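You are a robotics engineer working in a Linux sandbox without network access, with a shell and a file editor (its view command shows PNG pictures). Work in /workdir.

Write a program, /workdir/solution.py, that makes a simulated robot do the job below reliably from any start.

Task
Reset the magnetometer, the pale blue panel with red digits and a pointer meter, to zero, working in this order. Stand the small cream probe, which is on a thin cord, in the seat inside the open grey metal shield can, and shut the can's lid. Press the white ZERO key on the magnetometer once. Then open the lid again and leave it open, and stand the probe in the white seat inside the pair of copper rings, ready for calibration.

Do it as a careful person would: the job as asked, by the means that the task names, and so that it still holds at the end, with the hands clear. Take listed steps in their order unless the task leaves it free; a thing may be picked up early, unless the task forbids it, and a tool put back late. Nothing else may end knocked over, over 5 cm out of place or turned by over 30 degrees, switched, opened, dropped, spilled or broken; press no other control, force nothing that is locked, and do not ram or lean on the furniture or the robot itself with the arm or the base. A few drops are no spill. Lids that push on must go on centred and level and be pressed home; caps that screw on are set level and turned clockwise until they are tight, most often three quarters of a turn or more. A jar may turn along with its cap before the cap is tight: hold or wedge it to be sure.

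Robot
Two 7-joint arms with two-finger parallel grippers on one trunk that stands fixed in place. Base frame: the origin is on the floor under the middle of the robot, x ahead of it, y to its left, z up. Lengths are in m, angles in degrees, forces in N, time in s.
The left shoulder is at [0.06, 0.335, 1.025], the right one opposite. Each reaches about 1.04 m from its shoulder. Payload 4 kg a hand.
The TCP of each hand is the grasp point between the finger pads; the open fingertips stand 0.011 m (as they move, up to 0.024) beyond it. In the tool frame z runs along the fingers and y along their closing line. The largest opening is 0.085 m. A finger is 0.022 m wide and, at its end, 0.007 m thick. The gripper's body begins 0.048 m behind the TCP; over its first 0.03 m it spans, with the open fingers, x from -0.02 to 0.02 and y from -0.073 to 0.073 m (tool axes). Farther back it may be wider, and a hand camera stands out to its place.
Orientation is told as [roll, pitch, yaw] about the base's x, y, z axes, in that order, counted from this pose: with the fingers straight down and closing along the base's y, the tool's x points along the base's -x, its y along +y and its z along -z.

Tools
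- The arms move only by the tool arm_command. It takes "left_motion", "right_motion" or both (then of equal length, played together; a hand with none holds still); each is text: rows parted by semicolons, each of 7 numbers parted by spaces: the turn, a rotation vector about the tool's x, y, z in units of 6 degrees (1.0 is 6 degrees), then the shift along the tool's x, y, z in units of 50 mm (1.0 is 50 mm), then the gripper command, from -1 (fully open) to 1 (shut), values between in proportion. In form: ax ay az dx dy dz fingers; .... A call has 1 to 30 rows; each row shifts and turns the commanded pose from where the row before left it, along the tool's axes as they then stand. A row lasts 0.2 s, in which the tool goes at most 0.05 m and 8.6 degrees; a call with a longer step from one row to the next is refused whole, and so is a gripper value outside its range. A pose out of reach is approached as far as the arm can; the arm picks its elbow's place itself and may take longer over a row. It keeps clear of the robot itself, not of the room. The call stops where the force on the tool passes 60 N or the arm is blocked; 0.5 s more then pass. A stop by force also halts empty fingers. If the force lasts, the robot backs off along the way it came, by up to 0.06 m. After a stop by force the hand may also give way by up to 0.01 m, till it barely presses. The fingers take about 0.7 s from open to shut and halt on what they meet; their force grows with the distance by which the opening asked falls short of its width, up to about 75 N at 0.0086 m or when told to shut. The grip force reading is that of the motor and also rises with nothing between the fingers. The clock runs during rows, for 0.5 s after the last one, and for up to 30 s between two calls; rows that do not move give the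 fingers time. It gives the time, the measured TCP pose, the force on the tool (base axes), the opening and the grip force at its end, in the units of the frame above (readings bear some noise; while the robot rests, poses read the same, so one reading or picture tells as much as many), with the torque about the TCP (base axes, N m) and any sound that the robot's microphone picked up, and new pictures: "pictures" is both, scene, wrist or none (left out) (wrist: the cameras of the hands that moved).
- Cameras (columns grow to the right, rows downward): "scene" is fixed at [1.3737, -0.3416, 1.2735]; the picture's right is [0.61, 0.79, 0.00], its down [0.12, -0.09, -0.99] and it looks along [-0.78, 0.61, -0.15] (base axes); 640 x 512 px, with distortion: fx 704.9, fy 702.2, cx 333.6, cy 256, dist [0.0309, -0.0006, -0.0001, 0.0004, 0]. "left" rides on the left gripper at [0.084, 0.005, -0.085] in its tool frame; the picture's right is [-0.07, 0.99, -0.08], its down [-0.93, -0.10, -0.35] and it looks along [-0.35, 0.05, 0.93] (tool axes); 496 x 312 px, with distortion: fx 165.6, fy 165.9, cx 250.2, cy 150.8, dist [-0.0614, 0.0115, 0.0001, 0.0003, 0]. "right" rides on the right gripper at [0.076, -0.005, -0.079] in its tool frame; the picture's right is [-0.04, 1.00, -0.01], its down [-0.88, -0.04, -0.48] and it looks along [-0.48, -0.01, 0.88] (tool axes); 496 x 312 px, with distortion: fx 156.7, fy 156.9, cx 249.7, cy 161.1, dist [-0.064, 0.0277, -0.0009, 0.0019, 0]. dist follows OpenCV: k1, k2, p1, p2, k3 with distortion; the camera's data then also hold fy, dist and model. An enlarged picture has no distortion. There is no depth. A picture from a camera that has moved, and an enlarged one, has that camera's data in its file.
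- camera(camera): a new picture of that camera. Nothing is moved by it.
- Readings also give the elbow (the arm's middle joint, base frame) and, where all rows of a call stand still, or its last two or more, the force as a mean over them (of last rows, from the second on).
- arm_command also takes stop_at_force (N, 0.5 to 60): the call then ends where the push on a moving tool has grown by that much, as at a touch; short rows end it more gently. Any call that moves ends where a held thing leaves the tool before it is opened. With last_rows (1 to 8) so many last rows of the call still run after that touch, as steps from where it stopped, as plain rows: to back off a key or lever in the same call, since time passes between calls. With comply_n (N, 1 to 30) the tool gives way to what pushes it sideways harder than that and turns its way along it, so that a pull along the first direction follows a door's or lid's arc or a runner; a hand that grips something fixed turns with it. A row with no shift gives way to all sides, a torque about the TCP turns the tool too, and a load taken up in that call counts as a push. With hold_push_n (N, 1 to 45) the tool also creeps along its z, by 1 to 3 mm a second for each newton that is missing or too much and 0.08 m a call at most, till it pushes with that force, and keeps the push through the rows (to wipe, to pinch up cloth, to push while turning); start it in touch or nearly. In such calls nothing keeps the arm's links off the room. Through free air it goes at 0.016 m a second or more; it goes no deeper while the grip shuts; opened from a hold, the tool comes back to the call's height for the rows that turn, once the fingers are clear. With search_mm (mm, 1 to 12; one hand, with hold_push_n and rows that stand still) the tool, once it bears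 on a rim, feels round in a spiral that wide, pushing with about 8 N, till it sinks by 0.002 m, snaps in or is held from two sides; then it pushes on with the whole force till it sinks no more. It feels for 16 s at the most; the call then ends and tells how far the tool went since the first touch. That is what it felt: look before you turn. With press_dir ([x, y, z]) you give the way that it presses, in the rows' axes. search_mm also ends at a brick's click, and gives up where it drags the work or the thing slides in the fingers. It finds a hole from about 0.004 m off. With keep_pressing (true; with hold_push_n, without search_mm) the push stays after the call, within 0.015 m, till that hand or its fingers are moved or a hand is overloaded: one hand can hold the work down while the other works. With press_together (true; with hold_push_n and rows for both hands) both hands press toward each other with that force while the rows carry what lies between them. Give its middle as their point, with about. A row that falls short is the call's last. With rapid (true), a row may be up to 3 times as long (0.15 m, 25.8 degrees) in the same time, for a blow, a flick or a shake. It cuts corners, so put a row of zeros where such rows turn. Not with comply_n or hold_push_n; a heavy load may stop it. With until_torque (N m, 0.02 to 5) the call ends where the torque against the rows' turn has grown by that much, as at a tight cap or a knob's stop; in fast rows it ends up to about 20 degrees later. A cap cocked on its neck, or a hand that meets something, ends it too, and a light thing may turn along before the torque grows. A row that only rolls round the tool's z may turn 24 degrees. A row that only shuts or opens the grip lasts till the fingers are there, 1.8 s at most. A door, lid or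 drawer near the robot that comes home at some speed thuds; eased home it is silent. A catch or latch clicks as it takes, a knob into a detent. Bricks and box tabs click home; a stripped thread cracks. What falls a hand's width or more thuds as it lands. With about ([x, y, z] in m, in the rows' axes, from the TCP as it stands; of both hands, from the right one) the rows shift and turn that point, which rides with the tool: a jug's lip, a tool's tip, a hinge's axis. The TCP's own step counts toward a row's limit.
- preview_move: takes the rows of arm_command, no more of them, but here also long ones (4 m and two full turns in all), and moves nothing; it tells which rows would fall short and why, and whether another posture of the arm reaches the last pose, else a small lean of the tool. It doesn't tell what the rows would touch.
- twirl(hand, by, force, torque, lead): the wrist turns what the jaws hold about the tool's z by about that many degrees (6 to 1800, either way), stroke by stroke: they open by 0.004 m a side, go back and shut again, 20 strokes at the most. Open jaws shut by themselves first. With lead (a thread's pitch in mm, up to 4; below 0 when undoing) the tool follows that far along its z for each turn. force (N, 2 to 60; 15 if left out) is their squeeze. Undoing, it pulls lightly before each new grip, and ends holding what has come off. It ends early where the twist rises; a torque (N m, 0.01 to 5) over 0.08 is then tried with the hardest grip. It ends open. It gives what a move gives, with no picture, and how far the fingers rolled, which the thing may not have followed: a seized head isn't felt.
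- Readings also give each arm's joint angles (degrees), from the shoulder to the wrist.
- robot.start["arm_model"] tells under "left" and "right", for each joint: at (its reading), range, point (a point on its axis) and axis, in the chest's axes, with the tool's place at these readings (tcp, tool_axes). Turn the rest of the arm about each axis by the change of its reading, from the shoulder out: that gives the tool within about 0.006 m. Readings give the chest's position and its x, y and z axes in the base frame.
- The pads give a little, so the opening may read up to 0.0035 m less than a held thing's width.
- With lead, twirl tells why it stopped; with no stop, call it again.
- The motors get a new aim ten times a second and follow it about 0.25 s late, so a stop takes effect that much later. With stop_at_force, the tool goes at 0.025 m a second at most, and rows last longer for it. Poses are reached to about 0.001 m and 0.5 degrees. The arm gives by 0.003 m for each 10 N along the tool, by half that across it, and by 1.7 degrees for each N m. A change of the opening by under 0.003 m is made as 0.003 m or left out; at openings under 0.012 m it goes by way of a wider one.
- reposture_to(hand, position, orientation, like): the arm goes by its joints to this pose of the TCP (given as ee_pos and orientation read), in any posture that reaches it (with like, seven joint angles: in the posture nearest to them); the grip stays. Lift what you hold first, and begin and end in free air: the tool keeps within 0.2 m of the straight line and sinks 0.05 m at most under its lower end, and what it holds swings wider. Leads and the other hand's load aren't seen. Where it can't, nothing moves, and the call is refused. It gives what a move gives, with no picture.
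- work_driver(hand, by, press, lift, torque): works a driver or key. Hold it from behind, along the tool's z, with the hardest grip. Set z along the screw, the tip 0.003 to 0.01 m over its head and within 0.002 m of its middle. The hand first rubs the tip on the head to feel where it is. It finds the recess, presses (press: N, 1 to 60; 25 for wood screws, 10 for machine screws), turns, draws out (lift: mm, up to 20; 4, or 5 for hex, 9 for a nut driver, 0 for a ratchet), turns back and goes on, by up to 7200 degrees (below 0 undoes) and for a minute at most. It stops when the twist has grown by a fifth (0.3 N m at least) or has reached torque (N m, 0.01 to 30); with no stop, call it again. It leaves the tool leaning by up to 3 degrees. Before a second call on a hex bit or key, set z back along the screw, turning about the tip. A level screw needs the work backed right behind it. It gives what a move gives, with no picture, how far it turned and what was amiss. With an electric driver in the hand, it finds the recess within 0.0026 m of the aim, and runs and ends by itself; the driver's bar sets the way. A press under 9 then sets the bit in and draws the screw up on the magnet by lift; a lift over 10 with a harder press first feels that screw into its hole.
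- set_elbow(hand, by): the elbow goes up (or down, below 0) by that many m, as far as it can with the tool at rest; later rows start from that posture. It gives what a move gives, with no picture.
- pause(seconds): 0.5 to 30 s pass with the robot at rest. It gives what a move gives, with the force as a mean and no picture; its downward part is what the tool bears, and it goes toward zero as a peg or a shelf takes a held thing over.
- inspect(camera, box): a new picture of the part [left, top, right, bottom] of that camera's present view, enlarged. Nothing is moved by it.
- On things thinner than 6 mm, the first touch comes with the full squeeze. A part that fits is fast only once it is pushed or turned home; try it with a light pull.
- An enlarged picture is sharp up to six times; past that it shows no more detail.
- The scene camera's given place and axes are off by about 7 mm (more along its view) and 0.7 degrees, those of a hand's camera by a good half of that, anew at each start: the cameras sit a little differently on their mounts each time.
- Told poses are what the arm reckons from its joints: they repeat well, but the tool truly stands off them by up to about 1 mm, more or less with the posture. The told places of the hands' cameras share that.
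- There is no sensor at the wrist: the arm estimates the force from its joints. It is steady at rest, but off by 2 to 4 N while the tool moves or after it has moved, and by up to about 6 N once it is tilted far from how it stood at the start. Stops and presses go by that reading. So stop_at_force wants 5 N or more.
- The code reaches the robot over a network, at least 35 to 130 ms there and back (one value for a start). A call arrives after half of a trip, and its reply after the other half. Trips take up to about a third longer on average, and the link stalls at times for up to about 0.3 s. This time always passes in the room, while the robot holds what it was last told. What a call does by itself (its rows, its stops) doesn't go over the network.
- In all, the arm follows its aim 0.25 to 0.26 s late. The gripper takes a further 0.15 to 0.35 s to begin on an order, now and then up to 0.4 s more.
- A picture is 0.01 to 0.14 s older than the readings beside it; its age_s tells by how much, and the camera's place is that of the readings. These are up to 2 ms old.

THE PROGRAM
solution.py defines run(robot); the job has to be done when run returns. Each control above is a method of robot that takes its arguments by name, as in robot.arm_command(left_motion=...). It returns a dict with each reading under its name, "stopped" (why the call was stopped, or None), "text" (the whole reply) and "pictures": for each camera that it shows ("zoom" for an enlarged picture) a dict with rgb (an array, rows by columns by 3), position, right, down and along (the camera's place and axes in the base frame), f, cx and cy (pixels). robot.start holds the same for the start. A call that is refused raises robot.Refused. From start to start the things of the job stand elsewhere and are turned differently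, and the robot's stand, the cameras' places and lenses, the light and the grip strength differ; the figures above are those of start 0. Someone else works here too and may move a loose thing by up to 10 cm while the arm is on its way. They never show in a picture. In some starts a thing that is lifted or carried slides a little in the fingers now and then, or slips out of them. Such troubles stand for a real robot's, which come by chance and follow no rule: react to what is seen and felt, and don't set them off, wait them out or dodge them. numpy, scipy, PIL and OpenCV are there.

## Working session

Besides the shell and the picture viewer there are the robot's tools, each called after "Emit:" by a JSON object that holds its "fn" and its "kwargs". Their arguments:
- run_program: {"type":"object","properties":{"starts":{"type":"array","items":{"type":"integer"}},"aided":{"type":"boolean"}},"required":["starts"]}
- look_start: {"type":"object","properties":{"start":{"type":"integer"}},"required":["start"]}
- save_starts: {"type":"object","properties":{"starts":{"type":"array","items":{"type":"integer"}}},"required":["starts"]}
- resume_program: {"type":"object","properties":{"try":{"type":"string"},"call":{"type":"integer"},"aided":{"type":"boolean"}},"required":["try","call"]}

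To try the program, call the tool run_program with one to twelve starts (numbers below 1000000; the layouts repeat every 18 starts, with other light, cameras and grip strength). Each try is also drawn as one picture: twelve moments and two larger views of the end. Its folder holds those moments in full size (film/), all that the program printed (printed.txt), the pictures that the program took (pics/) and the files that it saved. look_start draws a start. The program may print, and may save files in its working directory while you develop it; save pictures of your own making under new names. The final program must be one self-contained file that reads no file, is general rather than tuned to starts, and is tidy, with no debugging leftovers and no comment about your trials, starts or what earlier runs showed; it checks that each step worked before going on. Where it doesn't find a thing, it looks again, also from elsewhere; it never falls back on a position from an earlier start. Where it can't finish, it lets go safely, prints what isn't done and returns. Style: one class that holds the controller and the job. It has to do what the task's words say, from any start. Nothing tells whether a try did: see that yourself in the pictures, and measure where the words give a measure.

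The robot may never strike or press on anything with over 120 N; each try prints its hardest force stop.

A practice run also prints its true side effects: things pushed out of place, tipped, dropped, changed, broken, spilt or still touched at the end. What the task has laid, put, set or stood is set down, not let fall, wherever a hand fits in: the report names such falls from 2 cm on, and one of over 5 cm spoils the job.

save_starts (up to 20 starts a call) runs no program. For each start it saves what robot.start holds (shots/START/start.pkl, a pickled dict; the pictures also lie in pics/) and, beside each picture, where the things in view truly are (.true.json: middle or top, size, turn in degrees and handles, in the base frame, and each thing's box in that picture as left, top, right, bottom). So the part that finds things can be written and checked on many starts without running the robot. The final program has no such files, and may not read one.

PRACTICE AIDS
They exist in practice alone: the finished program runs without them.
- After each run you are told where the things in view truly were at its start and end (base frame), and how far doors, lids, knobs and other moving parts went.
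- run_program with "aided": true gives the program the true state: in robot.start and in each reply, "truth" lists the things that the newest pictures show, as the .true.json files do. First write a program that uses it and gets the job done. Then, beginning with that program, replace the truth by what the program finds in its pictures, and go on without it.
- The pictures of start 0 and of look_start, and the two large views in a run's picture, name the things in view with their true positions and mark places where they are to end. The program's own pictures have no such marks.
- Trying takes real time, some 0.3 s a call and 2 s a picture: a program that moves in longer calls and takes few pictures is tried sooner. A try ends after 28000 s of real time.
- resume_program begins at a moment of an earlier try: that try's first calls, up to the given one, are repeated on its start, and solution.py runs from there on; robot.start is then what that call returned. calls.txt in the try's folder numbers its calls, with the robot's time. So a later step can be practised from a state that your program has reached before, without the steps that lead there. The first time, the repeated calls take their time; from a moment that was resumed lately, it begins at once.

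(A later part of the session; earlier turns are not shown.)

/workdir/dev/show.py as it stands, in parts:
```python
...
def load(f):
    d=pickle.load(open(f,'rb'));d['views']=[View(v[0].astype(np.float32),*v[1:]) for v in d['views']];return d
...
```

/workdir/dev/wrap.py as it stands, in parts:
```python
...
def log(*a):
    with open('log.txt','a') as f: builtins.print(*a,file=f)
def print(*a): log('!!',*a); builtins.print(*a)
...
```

Emit:
{"fn": "run_program", "kwargs": {"starts": [39,54,56,59,71,64], "aided": true}}

```text
start 39: the program ran to its end; ended at 219 s after 127 calls; force stops 0; side effects: none; picture: runs/024_start39/film.png
truly, at the start (base frame, m): fluxgate probe middle [0.751, -0.324, 0.906], turned -96.0 degrees; shield can lid middle [0.796, -0.111, 1.003], turned to 111.3 degrees (shut 0.0, open 115.0); magnetometer zero key middle [0.913, -0.084, 0.973], slid to -0.0 (shut 0.0, open 0.002); calibration coil seat top [0.689, 0.154, 0.928], turned -96.0 degrees; lead castle lid middle [0.623, -0.583, 0.964], turned to -0.0 degrees (shut 0.0, open 105.0)
truly, at the end (base frame, m): fluxgate probe middle [0.59, -0.253, 0.867], turned -97.0 degrees; shield can lid middle [0.796, -0.111, 1.003], turned to 111.3 degrees (shut 0.0, open 115.0); magnetometer zero key middle [0.913, -0.084, 0.973], slid to -0.0 (shut 0.0, open 0.002); calibration coil seat top [0.689, 0.154, 0.928], turned -96.0 degrees; lead castle lid middle [0.623, -0.583, 0.964], turned to -0.0 degrees (shut 0.0, open 105.0)
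truly, parts that move: shield can lid turns from 0 (shut) to 115 (open) degrees: 111.3 at the start, 111.3 to 111.3 on the way, 111.3 at the end; magnetometer zero key slides from 0 (shut) to 2 (open) mm: -0 at the start, -0 to -0 on the way, -0 at the end; lead castle lid turns from 0 (shut) to 105 (open) degrees: -0 at the start, -0 to -0 on the way, -0 at the end; radiation counter count key slides from 0 (shut) to 2 (open) mm: -0 at the start, -0 to -0 on the way, -0 at the end; radiation counter volts dial turns from -75 (shut) to 75 (open) degrees: -75 at the start, -75 to -75 on the way, -75 at the end; magnetometer scale key slides from 0 (shut) to 2 (open) mm: -0 at the start, -0 to -0 on the way, -0 at the end; magnetometer coil dial turns from -75 (shut) to 75 (open) degrees: -75 at the start, -75 to -75 on the way, -75 at the end; radiation counter power switch turns from -7 (shut) to 7 (open) degrees: -7 at the start, -7 to -7 on the way, -7 at the end
Trouble: (forced drop)
Trouble: stopped in row 11 (right hand): the force on the tool changed by as much as was asked; the commanded pose now lies on the row's line, as far along as the tool got
Trouble: the arm fell short of a pose
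Trouble: the arm fell short of a pose
Trouble: the arm fell short of a pose
Trouble: the arm fell short of a pose
Trouble: the arm fell short of a pose
Trouble: the arm fell short of a pose
Trouble: the arm fell short of a pose
Trouble: the arm fell short of a pose
Not done: standing the probe in the can; shutting the lid; pressing ZERO; opening the lid again; standing the probe between the rings; seeing that the lid has stayed open
Trouble: the arm fell short of a pose

start 54: the program ran to its end; ended at 630 s after 272 calls; force stops 0; side effects: none; picture: runs/024_start54/film.png
truly, at the start (base frame, m): fluxgate probe middle [0.723, 0.449, 0.902], turned -40.0 degrees; shield can seat top [0.511, 0.522, 0.899], turned -40.0 degrees; shield can lid middle [0.571, 0.606, 0.999], turned to 111.7 degrees (shut 0.0, open 115.0); magnetometer zero key middle [0.615, 0.718, 0.969], slid to -0.0 (shut 0.0, open 0.002); calibration coil seat top [0.292, 0.665, 0.924], turned -40.0 degrees; radiation counter volts dial middle [0.564, 0.75, 1.19], turned to -75.0 degrees (shut -75.0, open 75.0); radiation counter count key middle [0.661, 0.679, 1.18], slid to -0.0 (shut 0.0, open 0.002)
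truly, at the end (base frame, m): fluxgate probe middle [0.541, 0.166, 0.691], turned -25.0 degrees; shield can seat top [0.511, 0.522, 0.899], turned -40.0 degrees; shield can lid middle [0.571, 0.606, 0.999], turned to 111.7 degrees (shut 0.0, open 115.0); magnetometer zero key middle [0.615, 0.718, 0.969], slid to -0.0 (shut 0.0, open 0.002); calibration coil seat top [0.292, 0.665, 0.924], turned -40.0 degrees; probe cord middle [0.62, 0.341, 0.874]; radiation counter count key middle [0.661, 0.679, 1.18], slid to -0.0 (shut 0.0, open 0.002); radiation counter volts dial middle [0.564, 0.75, 1.19], turned to -75.0 degrees (shut -75.0, open 75.0)
truly, parts that move: shield can lid turns from 0 (shut) to 115 (open) degrees: 111.7 at the start, 111.7 to 111.7 on the way, 111.7 at the end; magnetometer zero key slides from 0 (shut) to 2 (open) mm: -0 at the start, -0 to -0 on the way, -0 at the end; radiation counter volts dial turns from -75 (shut) to 75 (open) degrees: -75 at the start, -75 to -75 on the way, -75 at the end; radiation counter count key slides from 0 (shut) to 2 (open) mm: -0 at the start, -0 to -0 on the way, -0 at the end; magnetometer scale key slides from 0 (shut) to 2 (open) mm: -0 at the start, -0 to -0 on the way, -0 at the end; magnetometer coil dial turns from -75 (shut) to 75 (open) degrees: -75 at the start, -75 to -75 on the way, -75 at the end; magnetometer power switch turns from -7 (shut) to 7 (open) degrees: 7 at the start, 7 to 7 on the way, 7 at the end; lead castle lid turns from 0 (shut) to 105 (open) degrees: -0 at the start, -0 to -0 on the way, -0 at the end
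Trouble: (forced drop)
Trouble: the probe is not seen
Trouble: the probe is not seen
Trouble: the arm fell short of a pose
Trouble: the probe is not seen
Trouble: the probe is not seen
Trouble: the probe is not seen
Trouble: the probe is not seen
Trouble: the probe is not seen
Trouble: the arm fell short of a pose
Not done: standing the probe in the can; shutting the lid; pressing ZERO; opening the lid again; standing the probe between the rings; seeing that the lid has stayed open

start 56: the program ran to its end; ended at 547 s after 178 calls; force stops 0; side effects: probe was dropped, not set down; picture: runs/024_start56/film.png
truly, at the start (base frame, m): fluxgate probe middle [0.777, 0.306, 0.903], turned -50.0 degrees; shield can seat top [0.581, 0.416, 0.9], turned -50.0 degrees; shield can lid middle [0.655, 0.487, 1.001], turned to 110.3 degrees (shut 0.0, open 115.0); magnetometer zero key middle [0.719, 0.589, 0.97], slid to -0.0 (shut 0.0, open 0.002); calibration coil seat top [0.392, 0.596, 0.925], turned -50.0 degrees; radiation counter power switch middle [0.608, 0.718, 1.182], turned to -7.0 degrees (shut -7.0, open 7.0); radiation counter volts dial middle [0.674, 0.63, 1.192], turned to -75.0 degrees (shut -75.0, open 75.0); radiation counter count key middle [0.757, 0.543, 1.182], slid to -0.0 (shut 0.0, open 0.002); magnetometer coil dial middle [0.655, 0.653, 0.98], turned to -75.0 degrees (shut -75.0, open 75.0)
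truly, at the end (base frame, m): fluxgate probe middle [0.266, 0.557, 0.878], turned -43.0 degrees; shield can seat top [0.581, 0.416, 0.9], turned -50.0 degrees; shield can lid middle [0.656, 0.487, 1.001], turned to 110.6 degrees (shut 0.0, open 115.0); magnetometer zero key middle [0.719, 0.589, 0.97], slid to -0.0 (shut 0.0, open 0.002); calibration coil seat top [0.392, 0.596, 0.925], turned -50.0 degrees; probe cord middle [0.545, 0.521, 0.888]; radiation counter power switch middle [0.608, 0.718, 1.182], turned to -7.0 degrees (shut -7.0, open 7.0); radiation counter volts dial middle [0.674, 0.63, 1.192], turned to -75.0 degrees (shut -75.0, open 75.0); magnetometer power switch middle [0.602, 0.726, 0.97], turned to 7.0 degrees (shut -7.0, open 7.0); ionosonde power switch middle [0.499, 0.848, 0.949], turned to -7.0 degrees (shut -7.0, open 7.0); magnetometer coil dial middle [0.655, 0.653, 0.98], turned to -75.0 degrees (shut -75.0, open 75.0); ionosonde sweep key middle [0.43, 0.935, 0.97], slid to -0.0 (shut 0.0, open 0.002); radiation counter count key middle [0.757, 0.543, 1.182], slid to -0.0 (shut 0.0, open 0.002); ionosonde drive dial middle [0.37, 0.994, 0.98], turned to -35.0 degrees (shut -35.0, open 35.0)
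truly, parts that move: shield can lid turns from 0 (shut) to 115 (open) degrees: 110.3 at the start, 110.3 to 110.6 on the way, 110.6 at the end; magnetometer zero key slides from 0 (shut) to 2 (open) mm: -0 at the start, -0 to -0 on the way, -0 at the end; radiation counter power switch turns from -7 (shut) to 7 (open) degrees: -7 at the start, -7 to -7 on the way, -7 at the end; radiation counter volts dial turns from -75 (shut) to 75 (open) degrees: -75 at the start, -75 to -75 on the way, -75 at the end; radiation counter count key slides from 0 (shut) to 2 (open) mm: -0 at the start, -0 to -0 on the way, -0 at the end; magnetometer coil dial turns from -75 (shut) to 75 (open) degrees: -75 at the start, -75 to -75 on the way, -75 at the end; magnetometer scale key slides from 0 (shut) to 2 (open) mm: -0 at the start, -0 to -0 on the way, -0 at the end; magnetometer power switch turns from -7 (shut) to 7 (open) degrees: 7 at the start, 7 to 7 on the way, 7 at the end
Trouble: (forced drop)
Trouble: the probe is not seen
Trouble: stopped in row 9 (left hand): the arm was blocked; the commanded pose is now the measured one
Trouble: the probe slipped out of the fingers
Trouble: the arm fell short of a pose
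Trouble: the arm fell short of a pose
Trouble: the arm fell short of a pose
Trouble: the arm fell short of a pose
Trouble: the arm fell short of a pose
Trouble: the arm fell short of a pose
Trouble: the arm fell short of a pose
Not done: standing the probe in the can; shutting the lid; pressing ZERO; opening the lid again; standing the probe between the rings; seeing that the lid has stayed open
Trouble: the arm fell short of a pose

start 59: the program ran to its end; ended at 318 s after 167 calls; force stops 0; side effects: probe is still touched; picture: runs/024_start59/film.png
truly, at the start (base frame, m): fluxgate probe middle [0.804, -0.231, 0.899], turned -91.0 degrees; shield can seat top [0.727, -0.021, 0.896], turned -91.0 degrees; shield can lid middle [0.826, -0.014, 1.001], turned to 106.2 degrees (shut 0.0, open 115.0); magnetometer zero key middle [0.944, 0.022, 0.966], slid to -0.0 (shut 0.0, open 0.002); calibration coil seat top [0.699, 0.24, 0.921], turned -91.0 degrees; lead absorber middle [0.591, -0.72, 0.892], turned 126.0 degrees; alloy absorber middle [0.623, -0.697, 0.892], turned 126.0 degrees
truly, at the end (base frame, m): fluxgate probe middle [0.681, -0.227, 0.886], turned -136.0 degrees; shield can seat top [0.727, -0.021, 0.896], turned -91.0 degrees; shield can lid middle [0.826, -0.014, 1.001], turned to 106.2 degrees (shut 0.0, open 115.0); magnetometer zero key middle [0.944, 0.022, 0.966], slid to -0.0 (shut 0.0, open 0.002); calibration coil seat top [0.699, 0.24, 0.921], turned -91.0 degrees; probe cord middle [0.714, -0.157, 0.868]; lead castle lid middle [0.7, -0.5, 0.958], turned to -0.0 degrees (shut 0.0, open 105.0); magnetometer scale key middle [0.944, -0.038, 0.966], slid to -0.0 (shut 0.0, open 0.002); radiation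 counter count key middle [0.944, -0.038, 1.177], slid to -0.0 (shut 0.0, open 0.002); lead absorber middle [0.591, -0.72, 0.892], turned 126.0 degrees; magnetometer coil dial middle [0.937, 0.112, 0.976], turned to -75.0 degrees (shut -75.0, open 75.0); alloy absorber middle [0.623, -0.697, 0.892], turned 126.0 degrees; absorber stand middle [0.607, -0.708, 0.86], turned 126.0 degrees
truly, parts that move: shield can lid turns from 0 (shut) to 115 (open) degrees: 106.2 at the start, 106.2 to 106.2 on the way, 106.2 at the end; magnetometer zero key slides from 0 (shut) to 2 (open) mm: -0 at the start, -0 to -0 on the way, -0 at the end; lead castle lid turns from 0 (shut) to 105 (open) degrees: -0 at the start, -0 to -0 on the way, -0 at the end; radiation counter count key slides from 0 (shut) to 2 (open) mm: -0 at the start, -0 to -0 on the way, -0 at the end; radiation counter volts dial turns from -75 (shut) to 75 (open) degrees: -75 at the start, -75 to -75 on the way, -75 at the end; magnetometer scale key slides from 0 (shut) to 2 (open) mm: -0 at the start, -0 to -0 on the way, -0 at the end; magnetometer coil dial turns from -75 (shut) to 75 (open) degrees: -75 at the start, -75 to -75 on the way, -75 at the end; magnetometer power switch turns from -7 (shut) to 7 (open) degrees: 7 at the start, 7 to 7 on the way, 7 at the end
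Trouble: (forced drop)
Trouble: the probe is not seen
Trouble: the arm fell short of a pose
Trouble: the arm fell short of a pose
Trouble: the arm fell short of a pose
Trouble: the arm fell short of a pose
Trouble: the arm fell short of a pose
Trouble: the arm fell short of a pose
Trouble: the arm fell short of a pose
Trouble: the arm fell short of a pose
Trouble: the arm fell short of a pose
Trouble: the arm fell short of a pose
Trouble: the arm fell short of a pose
Trouble: the arm fell short of a pose
Trouble: the arm fell short of a pose
Trouble: the arm fell short of a pose
Trouble: the arm fell short of a pose
Trouble: the arm fell short of a pose
Not done: standing the probe in the can; shutting the lid; pressing ZERO; opening the lid again; standing the probe between the rings; seeing that the lid has stayed open

start 71: the program ran to its end; ended at 1036 s after 419 calls; force stops 0; side effects: probe was dropped, not set down; picture: runs/024_start71/film.png
truly, at the start (base frame, m): fluxgate probe middle [0.44, -0.699, 0.909], turned -132.0 degrees; shield can seat top [0.522, -0.489, 0.906], turned -132.0 degrees; shield can lid middle [0.599, -0.549, 1.013], turned to 103.2 degrees (shut 0.0, open 115.0); magnetometer zero key middle [0.713, -0.602, 0.976], slid to -0.0 (shut 0.0, open 0.002); calibration coil seat top [0.674, -0.276, 0.931], turned -132.0 degrees
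truly, at the end (base frame, m): fluxgate probe middle [0.754, -0.43, 0.875], turned 138.0 degrees; shield can seat top [0.522, -0.489, 0.906], turned -132.0 degrees; shield can lid middle [0.603, -0.553, 1.007], turned to 110.3 degrees (shut 0.0, open 115.0); magnetometer zero key middle [0.713, -0.602, 0.976], slid to -0.0 (shut 0.0, open 0.002); calibration coil seat top [0.674, -0.276, 0.931], turned -132.0 degrees; probe cord middle [0.612, -0.52, 0.922]; radiation counter volts dial middle [0.747, -0.552, 1.197], turned to -75.0 degrees (shut -75.0, open 75.0); radiation counter count key middle [0.673, -0.646, 1.187], slid to -0.0 (shut 0.0, open 0.002); magnetometer coil dial middle [0.768, -0.529, 0.986], turned to -75.0 degrees (shut -75.0, open 75.0); magnetometer scale key middle [0.673, -0.646, 0.976], slid to -0.0 (shut 0.0, open 0.002)
truly, parts that move: shield can lid turns from 0 (shut) to 115 (open) degrees: 103.2 at the start, -0 to 110.3 on the way, 110.3 at the end; magnetometer zero key slides from 0 (shut) to 2 (open) mm: -0 at the start, -0 to -0 on the way, -0 at the end; radiation counter volts dial turns from -75 (shut) to 75 (open) degrees: -75 at the start, -75 to -75 on the way, -75 at the end; radiation counter count key slides from 0 (shut) to 2 (open) mm: -0 at the start, -0 to -0 on the way, -0 at the end; magnetometer coil dial turns from -75 (shut) to 75 (open) degrees: -75 at the start, -75 to -75 on the way, -75 at the end; magnetometer scale key slides from 0 (shut) to 2 (open) mm: -0 at the start, -0 to -0 on the way, -0 at the end; magnetometer power switch turns from -7 (shut) to 7 (open) degrees: 7 at the start, 7 to 7 on the way, 7 at the end; lead castle lid turns from 0 (shut) to 105 (open) degrees: -0 at the start, -0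 to -0 on the way, -0 at the end
Trouble: (forced drop)
Trouble: the probe slipped out of the fingers
Trouble: the probe slipped out of the fingers
Trouble: (forced drop)
Trouble: no hand can take the probe as it lies
Trouble: no hand can take the probe as it lies
Trouble: no hand can take the probe as it lies
Trouble: no hand can take the probe as it lies
Trouble: no hand can take the probe as it lies
Trouble: no hand can take the probe as it lies
Trouble: no hand can take the probe as it lies
Trouble: no hand can take the probe as it lies
Not done: standing the probe between the rings; seeing that the lid has stayed open

start 64: the program ran to its end; ended at 669 s after 296 calls; force stops 0; side effects: probe was dropped, not set down; picture: runs/024_start64/film.png
truly, at the start (base frame, m): fluxgate probe middle [0.813, -0.159, 0.903], turned -83.0 degrees; shield can lid middle [0.808, 0.06, 1.003], turned to 107.8 degrees (shut 0.0, open 115.0); magnetometer zero key middle [0.918, 0.111, 0.97], slid to -0.0 (shut 0.0, open 0.002); calibration coil seat top [0.648, 0.295, 0.925], turned -83.0 degrees
truly, at the end (base frame, m): fluxgate probe middle [0.483, -0.222, 0.687], turned 33.0 degrees; shield can seat top [0.708, 0.04, 0.9], turned -83.0 degrees; shield can lid middle [0.808, 0.06, 1.003], turned to 107.8 degrees (shut 0.0, open 115.0); magnetometer zero key middle [0.918, 0.111, 0.97], slid to -0.0 (shut 0.0, open 0.002); calibration coil seat top [0.648, 0.295, 0.925], turned -83.0 degrees
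truly, parts that move: shield can lid turns from 0 (shut) to 115 (open) degrees: 107.8 at the start, 107.8 to 107.8 on the way, 107.8 at the end; magnetometer zero key slides from 0 (shut) to 2 (open) mm: -0 at the start, -0 to -0 on the way, -0 at the end; lead castle lid turns from 0 (shut) to 105 (open) degrees: -0 at the start, -0 to -0 on the way, -0 at the end; radiation counter count key slides from 0 (shut) to 2 (open) mm: -0 at the start, -0 to -0 on the way, -0 at the end; radiation counter volts dial turns from -75 (shut) to 75 (open) degrees: -75 at the start, -75 to -75 on the way, -75 at the end; magnetometer scale key slides from 0 (shut) to 2 (open) mm: -0 at the start, -0 to -0 on the way, -0 at the end; magnetometer coil dial turns from -75 (shut) to 75 (open) degrees: -75 at the start, -75 to -75 on the way, -75 at the end; radiation counter power switch turns from -7 (shut) to 7 (open) degrees: -7 at the start, -7 to -7 on the way, -7 at the end
Trouble: (forced drop)
Trouble: the probe is not seen
Trouble: the probe is not seen
Trouble: the probe is not seen
Trouble: the probe is not seen
Trouble: the probe is not seen
Trouble: the probe is not seen
Trouble: the probe is not seen
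Trouble: the probe is not seen
Trouble: the probe is not seen
Not done: standing the probe in the can; shutting the lid; pressing ZERO; opening the lid again; standing the probe between the rings; seeing that the lid has stayed open
```

```bash
cd /workdir && cat > dev/after.sh <<'E'
#!/bin/bash
# after.sh run pattern nlines
grep -A400 -m1 -B2 "$2" runs/$1/log.txt | grep -v "w85.. q.*\]   [0-9.]*$" | grep -v "^== \|_CAN\|_COIL\|_pads\|loc 1" | sed -E 's/ +/ /g; s/\[ /[/g; s/([0-9])\.[0-9]*([] ,])/\1\2/g; s/sup 0/sup ./; s/moved \[[^]]*\]//; s/array//; s/true centre/T/' | cut -c1-150 | head -$3
E
sed -i 's#sed -E .s/ +/ /g;#sed -E '"'"'s/sup 0\\./sup /; s/ +/ /g;#; s# s/sup 0/sup ./;##' dev/after.sh; chmod +x dev/after.sh; for s in 39:22 54:7 56:42 59:30 64:6; do echo "== $s"; dev/after.sh 024_start${s%:*} DROPPED ${s#*:}; done
```

```text
== 39:22
 #67 t115 r [130 39 158] F [0 -1 0] w37 q [-11 35 -42 71 43 58 -42] 111.3
 #68 t117 r [130 38 158] F [0 -1 0] w37 q [-11 35 -42 71 43 58 -42] 111.3
DROPPED at [130 38 158] [-110 -109 -29]
!! Trouble: (forced drop)
 #69 t118 r [130 38 159 ] F [0 -1 0] w37 q [-11 35 -42 71 43 58 -42] 111.3
 #70 t119 r [130 39 158] F [0 -1 -1] w53 q [-11 35 -42 71 43 58 -42] 111.3
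 #71 t120 r [130 18 194 ] F [0 1 0] w53 q [-12 32 -45 70 42 62 -42] thud 111.3
 #72 t125 r [530 -311 291] F [0 0 0] w53 q [-58 -15 -8 101 -6 59 6] 111.3
 #73 t128 r [530 -312 292] F [-1 0 -1] w53 q [-17 -17 19 102 11 59 -10] 111.3
085_loc 2 [135 -103 -45] [2 -2 -28 ] sup 39  centre [133 -105 -0] T [148 -91 -36 ] tilt 90
085_loc 2 [151 -45 -37] [72 65 -72] sup 93  centre [147 -90 -36] T [148 -91 -36 ] tilt 90
face_cord [151 -45 -37] [64 -71 66]
plan ('right', 'quarter', 90, 'tcp', ([0 , -18, 88]), 'tilt', 60, 'cost 0.08', '[-0 -1 -1] [0 0 -0]') cpu 5.8
 #94 t178 r [-50 -110 118 ] F [1 -1 -1] w44 q [21 28 -31 93 60 52 -87] 111.3
 #95 t184 r [141 -152 18 ] F [-1 0 -2] w44 q [-20 31 -59 118 73 47 86] 111.3
097_PROBE 2 [162 -46 -32] [65 -68 69] sup 59  centre [160 -91 -30] T [148 -91 -36 ] tilt 90
097_PROBE 1 [161 -44 -30] [66 -69 70] sup 82  centre [160 -88 -29 ] T [148 -91 -36 ] tilt 90
 #98 t188 r [155 -132 -0] F [-1 -1 -1] w44 q [-25 34 -58 118 79 42 89] row 11 (right hand): the force on the tool changed by as much as was asked 111.
!! Trouble: stopped in row 11 (right hand): the force on the tool changed by as much as was asked; the commanded pose now lies on the row's line, as f
 #99 t189 r [155 -132 0] F [-1 -1 -1] w44 q [-25 34 -58 118 79 43 89] 111.3
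 #100 t190 r [155 -152 34] F [0 0 -1] w44 q [-29 29 -64 118 70 44 96] 111.3
 #101 t194 r [329 -227 187] F [0 -1 0] w44 q [-54 59 -131 106 69 118 175] 111.3
== 54:7
 #63 t106 l [183 54 160] F [3 -3 0] w36 q [0 30 -10 82 56 56 -87] 111.7
 #64 t108 l [183 54 160 ] F [3 -3 1] w27 q [0 30 -10 82 56 56 -87] 111.7
DROPPED at [183 54 160 ] [-99 -100 -40]
!! Trouble: (forced drop)
 #65 t108 l [183 54 160 ] F [3 -3 1] w27 q [0 30 -10 82 56 56 -87] 111.7
 #66 t110 l [183 54 159] F [3 -3 0] w43 q [0 30 -10 82 55 56 -87] 111.7
 #67 t111 l [184 26 187] F [1 -2 0] w43 q [2 26 -11 82 54 61 -86] 111.7
== 56:42
 #63 t106 l [183 54 160] F [-1 -1 0] w35 q [12 35 -10 75 58 58 -86] 110.3
 #64 t107 l [183 54 159] F [-1 -1 1] w27 q [12 35 -10 75 58 58 -86] 110.3
DROPPED at [183 54 159] [-99 -98 -43 ]
!! Trouble: (forced drop)
 #65 t108 l [184 54 159] F [-2 -2 1] w27 q [12 35 -10 75 58 58 -86] 110.3
 #66 t109 l [184 54 159] F [-2 -1 0] w44 q [13 35 -10 74 57 58 -85] 110.3
 #67 t110 l [184 24 187] F [-2 0 0] w44 q [15 32 -11 75 56 62 -84] 110.3
 #68 t113 l [76 -137 218] F [-2 0 0] w44 q [18 9 -15 97 45 67 -89] 110.3
080_loc 2 [-356 225 -17] [1 0 -27] sup 72  centre [-355 224 27] T [-346 111 168 ] tilt 14
080_loc 2 [-383 234 17] [7 47 -13] sup 74  centre [-351 225 47] T [-346 111 168 ] tilt 14
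085_loc 2 [-355 224 -18 ] [0 -0 -26] sup 47  centre [-355 223 27 ] T [-276 129 144 ] tilt 14
085_loc 2 [-421 239 1] [82 -42 -92] sup 71  centre [-465 235 9] T [-276 129 144 ] tilt 14
 #86 t156 l [-309 -174 181] F [-1 0 2] w85 q [-56 -19 -1 118 -7 60 17] thud 110.6
090_loc 2 [-258 -50 -33] [1 0 -86] sup 51  centre [-259 -51 11] T [-297 -193 -36 ] tilt 90
090_loc 2 [-246 -39 -32 ] [27 -6 -89] sup 71  centre [-263 -50 8] T [-297 -193 -36 ] tilt 90
!! Trouble: the probe is not seen
104_loc 2 [-290 -196 -53 ] [-0 -1 -116] sup 56  centre [-290 -195 -8 ] T [-297 -193 -36 ] tilt 90
104_loc 2 [-339 -178 -35] [16 87 -16 ] sup 92  centre [-297 -194 -35] T [-297 -193 -36 ] tilt 90
face_cord [-339 -178 -35] [77 53 54]
plan None cpu 5.2
plan ('left', 'quarter', 180, 'tcp', ([0 , -19, 97]), 'tilt', 45, 'cost 0.77', '[-0 -0 0] [0 -0 -179]') cpu 67.4
 #111 t235 l [57 -72 150] F [-1 0 1] w43 q [-25 24 -52 89 42 70 -77] 110.6
 #112 t239 l [-224 -223 13] F [0 1 2] w43 q [-29 40 -67 131 51 90 -5] 110.6
114_PROBE 2 [-338 -178 -35] [76 53 54] sup 88  centre [-296 -193 -34] T [-297 -193 -36 ] tilt 90
 #115 t242 l [-247 -211 -15 ] F [0 1 2] w43 q [-31 43 -63 135 57 86 -7] 110.6
 #116 t244 l [-247 -211 -14] F [1 1 1] w27 q [-31 43 -63 135 57 86 -7] 110.6
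 #117 t245 l [-246 -211 25] F [0 3 -1] w27 q [-36 37 -69 132 52 89 1] 110.6
 #118 t248 l [-203 -181 167] F [0 13 -12] w27 q [-72 13 -94 113 43 90 40] row 9 (left hand): the arm was blocked; the commanded pose is now the meas 1
!! Trouble: stopped in row 9 (left hand): the arm was blocked; the commanded pose is now the measured one
 #119 t249 l [-204 -180 167] F [0 11 -10] w27 q [-72 13 -93 113 43 90 40] 110.6
 #120 t250 l [-203 -185 211] F [-1 1 1] w0 q [-79 13 -103 107 42 98 44] row 3 (left hand): the held thing left the tool; the commanded pose is now 110
!! Trouble: the probe slipped out of the fingers
 #121 t254 l [-28 -159 295] F [-1 0 0] w0 q [-113 23 -137 101 31 65 -27] 110.6
 #122 t261 l [-28 -160 295 ] F [-1 -1 1] w0 q [-1 -16 0 102 0 58 1] 110.6
134_loc 2 [-304 -129 -55] [1 -1 103 ] sup 35  centre [-304 -131 -10] T [-310 -151 -22 ] tilt 108
134_loc 2 [-304 -194 -34] [-61 50 80] sup 89  centre [-310 -152 -21] T [-310 -151 -22 ] tilt 108
face_cord [-316 -109 -7] [107 4 7]
plan None cpu 4.7
plan ('right', 'quarter', 180, 'tcp', ([0 , -23, 91]), 'tilt', 60, 'cost 0.68', '[-0 -0 -0 ] [-0 -0 -179]') cpu 63.5
 #147 t338 r [57 -112 115] F [1 -2 2] w44 q [40 48 -40 63 62 47 -52] 110.6
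 #148 t342 r [-201 -198 42] F [2 -3 1] w44 q [93 53 25 62 13 30 -175] 110.6
!! Trouble: the arm fell short of a pose
== 59:30
 #67 t112 r [78 16 159] F [0 1 -3] w36 q [6 40 -40 67 56 56 -56] 106.2
 #68 t114 r [78 16 159] F [0 1 -2] w27 q [6 40 -40 67 56 56 -56] 106.2
DROPPED at [78 16 159] [-106 -105 -37 ]
!! Trouble: (forced drop)
 #69 t115 r [78 16 159] F [0 1 -2] w27 q [6 40 -40 67 56 56 -56] 106.2
 #70 t116 r [78 16 158] F [0 1 -3] w43 q [6 40 -40 67 56 56 -56] 106.2
 #71 t117 r [78 -7 189] F [0 2 -3] w43 q [5 37 -42 69 55 59 -56] 106.2
 #72 t120 r [-5 -136 220] F [0 1 -2] w43 q [17 27 -43 80 57 64 -73] 106.2
 #73 t121 r [-5 -135 220] F [0 1 -2] w84 q [17 27 -43 80 57 64 -73] 106.2
 #75 t124 r [146 -136 222] F [0 1 -3] w84 q [-11 14 -47 95 43 47 -55] 106.2
 #77 t126 r [295 -136 220] F [0 1 -3] w84 q [-41 7 -48 102 17 34 -17] 106.2
 #83 t135 r [-145 -56 214] F [1 1 -2] w84 q [37 44 -34 66 88 66 -92] 106.2
085_loc 2 [-365 239 -19] [-0 0 -82] sup 00  centre [-365 239 25] T [-112 -48 188 ] tilt 22
085_loc 2 [-386 231 22] [-37 92 -18] sup 93  centre [-342 238 15 ] T [-112 -48 188 ] tilt 22
 #86 t146 r [-215 -189 118] F [0 2 -4] w84 q [47 49 -38 64 77 75 -95] 106.2
090_loc 2 [-260 -31 -28] [1 1 -179] sup 65  centre [-261 -32 16] T [-254 -122 -16 ] tilt 90
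090_loc 2 [-258 -117 -17] [-77 46 42] sup 32  centre [-255 -72 -15] T [-254 -122 -16 ] tilt 90
095_loc 2 [-383 18 -30] [2 4 95] sup 35  centre [-379 19 14 ] T [-254 -122 -16 ] tilt 90
095_loc 2 [-354 21 -32] [3 3 98] sup 60  centre [-351 22 12] T [-254 -122 -16 ] tilt 90
!! Trouble: the probe is not seen
109_loc 2 [-257 -114 -51] [7 -0 -157] sup 33  centre [-261 -115 -6] T [-254 -122 -16 ] tilt 90
109_loc 2 [-260 -77 -16] [65 71 -64] sup 95  centre [-255 -122 -16] T [-254 -122 -16 ] tilt 90
face_cord [-251 -167 -15] [-90 -4 3]
plan None cpu 4.7
plan ('left', 'quarter', 0, 'tcp', ([0 , -19, 9 ]), 'tilt', 115, 'cost 1.00', '[147 -102 -35] [-84 35 -35]') cpu 67.0
 #114 t246 l [-620 -404 298] F [0 -1 -1] w44 q [-19 -16 18 102 11 59 -10] 106.2
 #115 t251 l [-251 -175 39] F [0 0 1] w44 q [8 20 -11 111 26 28 -43] 106.2
117_PROBE 2 [-249 -166 -15] [-90 -4 3] sup 91  centre [-253 -121 -15] T [-254 -122 -16 ] tilt 90
 #118 t254 l [-251 -157 3] F [0 0 0] w44 q [9 25 -8 111 29 23 -45] 106.2
 #119 t255 l [-251 -157 4] F [0 0 0] w27 q [9 25 -8 111 29 23 -45] 106.2
== 64:6
 #67 t109 r [210 65 159 ] F [1 0 0] w36 q [-6 45 -47 61 52 53 -35] 107.8
 #68 t110 r [210 65 159] F [1 0 1] w28 q [-6 45 -47 61 52 53 -35] 107.8
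DROPPED at [210 65 159] [-105 -105 -35]
!! Trouble: (forced drop)
 #69 t111 r [210 65 159] F [1 0 1] w28 q [-6 45 -47 61 52 53 -35] 107.8
 #70 t112 r [210 65 158] F [1 0 0] w44 q [-6 45 -47 61 52 53 -35] 107.8
```

```bash
cd /workdir && dev/after.sh 024_start39 "#101 " 12 | tail -9; echo; dev/after.sh 024_start59 "#119 " 16 | tail -13; echo; dev/after.sh 024_start71 DROPPED 62 | grep -v "_loc\|face_"; grep -A3 -B3 DROPPED runs/024_start71/log.txt | tail -7 | cut -c1-120; python3 -c "
import pickle;s=pickle.load(open('shots/0/start.pkl','rb'));m=s['arm_model']['left'];print(m.keys() if isinstance(m,dict) else type(m));print([j['range'] for j in m['joints']])"
```

```text
 #102 t195 r [328 -226 188] F [0 -1 -1] w44 q [-54 58 -131 106 69 118 175] 111.3
 #103 t196 r [324 -235 205] F [-1 -1 -2] w44 q [-54 56 -132 104 67 118 176] 111.3
 #104 t197 r [324 -235 204] F [-1 -1 -2] w44 q [-54 56 -132 104 67 118 176] 111.3
!! Trouble: the arm fell short of a pose
 #105 t198 r [324 -235 204] F [-1 -1 -2] w44 q [-54 56 -132 104 67 118 176] 111.3
 #106 t199 r [320 -240 216] F [0 1 -2] w44 q [-54 54 -133 104 66 118 175] 111.3
 #107 t200 r [320 -240 216] F [0 1 -2] w44 q [-54 54 -133 104 66 118 175] 111.3
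!! Trouble: the arm fell short of a pose
 #108 t201 r [320 -240 216] F [0 1 -2] w44 q [-54 54 -133 104 66 118 175] 111.3

 #120 t256 l [-250 -156 44] F [0 -1 -2] w27 q [6 22 -12 107 25 30 -40] 106.2
 #121 t263 l [153 -96 34] F [0 0 2] w27 q [30 53 -27 54 25 52 -8] 106.2
 #122 t264 l [156 -95 32] F [-4 -3 21] w27 q [30 52 -26 58 26 47 -9] 106.2
!! Trouble: the arm fell short of a pose
 #123 t265 l [156 -95 32] F [-4 -4 22] w27 q [30 52 -26 58 26 47 -9] 106.2
 #124 t266 l [155 -96 49] F [0 0 1] w27 q [30 53 -27 52 24 54 -7] 106.2
 #125 t268 l [186 -61 32] F [-5 -3 20] w27 q [33 60 -26 41 25 55 -5] 106.2
!! Trouble: the arm fell short of a pose
 #126 t269 l [186 -61 32] F [-5 -3 20] w27 q [33 60 -26 41 25 55 -5] 106.2
 #127 t270 l [186 -62 47] F [-1 1 0] w27 q [34 61 -26 33 24 63 -3] 106.2
 #128 t272 l [187 -61 31] F [-3 -5 19] w27 q [33 60 -25 41 24 55 -5] 106.2
!! Trouble: the arm fell short of a pose
 #129 t272 l [187 -61 31] F [-3 -4 19] w27 q [33 60 -25 41 24 55 -5] 106.2

 #63 t108 r [105 30 161 ] F [0 -1 -3] w36 q [-31 6 -4 104 11 41 -20] 103.2
 #64 t110 r [105 30 161] F [0 -1 -2] w0 q [-31 6 -4 104 11 41 -20] thud 103.2
DROPPED at [105 30 161] [-110 -110 -28]
!! Trouble: (forced drop)
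 #65 t111 r [104 31 161 ] F [0 -1 -1] w0 q [-31 6 -4 104 11 41 -20] 103.2
 #66 t112 r [105 11 196 ] F [0 -1 -2] w0 q [-31 2 -4 102 9 47 -19] 103.2
 #67 t114 r [19 -134 224] F [1 -1 -1] w0 q [-25 -15 -28 115 26 52 -58] 103.2
plan None cpu 4.6
plan ('right', 'quarter', 180, 'tcp', ([0 , -19, 33 ]), 'tilt', 115, 'cost 1.00', '[147 -102 -35] [41 100 100]') cpu 63.7
 #86 t191 r [189 -48 184] F [-1 -2 -2] w43 q [-8 -10 28 115 11 44 -11] 103.2
 #87 t195 r [142 69 18] F [2 -2 1] w43 q [-33 34 30 94 -48 64 120] 103.2
089_PROBE 2 [158 68 -36] [65 -76 -81] sup 95  centre [114 78 -36] T [115 77 -36 ] tilt 90
 #90 t198 r [126 74 -17] F [2 -2 1] w43 q [-31 37 29 96 -52 59 121] 103.2
 #91 t199 r [127 74 -16] F [2 -3 1] w28 q [-31 37 29 96 -51 59 121] 103.2
 #92 t200 r [126 75 22] F [3 0 -2] w28 q [-30 34 31 93 -48 64 116] 103.2
 #93 t205 r [170 -79 9] F [-2 1 -1] w28 q [40 43 94 128 -43 41 -10] 103.2
095_PROBE 2 [147 -102 -10] [-85 35 -35] sup 88  centre [179 -71 -10] T [179 -70 -10 ] tilt 90
 #96 t206 r [171 -78 -4] F [0 0 -1] w28 q [38 42 91 129 -46 38 -9] 103.2
 #97 t208 r [170 -79 -13 ] F [-2 -1 0] w28 q [38 43 89 130 -47 36 -8] row 6 (right hand): the force on the tool changed by as much as was asked; 103.2
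 #98 t209 r [170 -79 -13] F [-1 0 -1] w43 q [38 43 89 130 -47 36 -8] 103.2
 #99 t210 r [158 -90 23] F [0 1 -4] w43 q [46 43 98 128 -40 43 -14] 103.2
101_PROBE 2 [148 -100 -29] [41 106 95] sup 84  centre [180 -69 -33] T [179 -69 -32 ] tilt 94
plan None cpu 5.0
plan ('right', 'quarter', 180, 'tcp', ([0 , -23, 91]), 'tilt', 60, 'cost 1.68', '[-0 0 0] [-0 0 -90]') cpu 69.1
 #102 t244 r [-60 -162 288] F [2 -2 0] w43 q [116 23 148 103 -32 69 36] 103.2
 #103 t251 r [-59 -164 289] F [2 -2 -1] w43 q [1 -15 2 102 0 58 2] 103.2
 #109 t258 r [47 -70 152] F [-1 -1 -1] w44 q [-14 0 -1 109 14 52 -36] 103.2
 #110 t264 r [228 -16 18] F [2 -1 1] w44 q [-65 48 -16 69 -6 95 145] 103.2
112_PROBE 2 [147 -101 -28] [41 106 94] sup 82  centre [179 -69 -32] T [179 -69 -32 ] tilt 94
 #113 t267 r [213 -35 -13] F [3 1 1] w44 q [-65 48 -16 77 -7 88 145] 103.2
 #114 t268 r [213 -35 -13] F [3 1 1] w27 q [-65 48 -16 77 -7 88 145] 103.2
 #115 t270 r [213 -35 26] F [4 0 -1] w27 q [-65 45 -16 74 -7 93 144] 103.2
 #116 t277 r [55 -6 190] F [6 -2 0] w27 q [-48 28 11 83 -52 96 -25] 103.2
 #117 t279 r [23 -1 137] F [6 -3 1] w27 q [-45 30 14 98 -63 87 -48] 103.2
119_PROBE 2 [0 -1 46] [-0 -0 90 ] sup 96  centre [-0 -1 91] T [0 -0 91 ] tilt 1
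 #120 t280 r [23 0 132] F [4 -3 0] w27 q [-45 31 14 98 -64 86 -48] 103.2
 #121 t282 r [23 0 111] F [5 -3 2] w27 q [-46 32 14 100 -64 85 -44] 103.2
 #122 t284 r [22 0 94] F [5 -2 3] w27 q [-46 34 14 101 -65 84 -42] row 8 (right hand): the force on the tool changed by as much as was asked; 103.2
 #123 t286 r [22 0 94] F [5 -2 2] w43 q [-46 34 14 101 -65 84 -42] 103.2
 #124 t287 r [57 0 114] F [4 -2 1] w43 q [-49 33 15 98 -62 89 -43] 103.2
126_PROBE 2 [0 0 -2] [-1 0 -90] sup 89  centre [0 1 42] T [2 1 45 ] tilt 0
plan ('right', 'quarter', 90, 'tcp', ([0, -15, 69]), 'tilt', 45, 'cost 0.17', '[-0 0 0] [0 0 -0]') cpu 4.7
 #127 t296 r [46 -80 145] F [0 0 -1] w43 q [-9 -3 1 115 19 46 -43] 103.2
 #133 t302 r [-60 -79 146] F [1 -1 -2] w44 q [0 7 -6 105 27 53 -62] 103.2
 #134 t304 r [2 -42 95] F [-1 -3 0] w43 q [10 6 8 129 72 30 -106] 103.2
136_PROBE 2 [1 1 0] [-0 0 -90] sup 94  centre [1 1 45] T [2 1 45 ] tilt 0
 #137 t307 r [2 -14 70 ] F [0 -5 2] w44 q [8 12 10 129 85 26 -117] 103.2
 #138 t309 r [1 -14 70] F [-1 -4 2] w27 q [8 12 10 129 84 26 -116] 103.2
 #139 t310 r [2 -14 99] F [1 -3 -3] w27 q [7 8 9 126 72 28 -102] row 3 (right hand): the held thing left the tool; the commanded pose is no 103.2
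!! Trouble: the probe slipped out of the fingers
 #140 t310 r [2 -13 98] F [0 -1 -3] w27 q [7 8 9 126 72 28 -101] 103.2
 #141 t312 r [2 -14 99 ] F [0 -1 -2] w43 q [7 8 9 126 72 28 -101] 103.2
 #142 t313 r [2 -43 127] F [1 0 -2] w43 q [9 2 6 125 63 34 -94] 103.2
 #143 t315 r [-75 -133 223] F [1 -1 -2] w43 q [19 -2 -5 106 41 63 -81] 103.2
plan ('right', 'quarter', 90, 'tcp', ([0 , -13, 67]), 'tilt', 38, 'cost 0.28', '[-0 0 0] [0 0 -0]') cpu 5.1
   #291 t561 r [-198.4  -24.6  310.2] F [ 3 -2 -2] w27.9 q [-34  47 -95  42  49 101  23]   110.2
   #292 t563 r [-198.5  -24.9  310.3] F [ 3 -2  0] w36.7 q [-34  47 -95  42  49 101  23]   thud 110.3
   #293 t564 r [-198.5  -24.9  310.3] F [ 3 -2  0] w0.0 q [-34  47 -95  42  49 101  23]   110.3
DROPPED at [-198.5  -24.9  310.3] [  -1.9 -154.9   -0.5]
!! Trouble: (forced drop)
   #294 t565 r [-198.6  -24.9  310.3] F [ 3 -2  0] w0.0 q [-34  47 -95  42  49 101  23]   110.3
   #295 t566 r [-180.6  -26.   345.7] F [2 0 0] w0.0 q [-32  44 -94  34  49 106  26]   110.3
dict_keys(['at', 'range', 'point', 'axis', 'slides', 'tcp', 'tool_axes'])Traceback (most recent call last):
  File "<string>", line 2, in <module>
    import pickle;s=pickle.load(open('shots/0/start.pkl','rb'));m=s['arm_model']['left'];print(m.keys() if isinstance(m,dict) else type(m));print([j['range'] for j in m['joints']])
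                                                                                                                                                                       ~^^^^^^^^^^
KeyError: 'joints'
```

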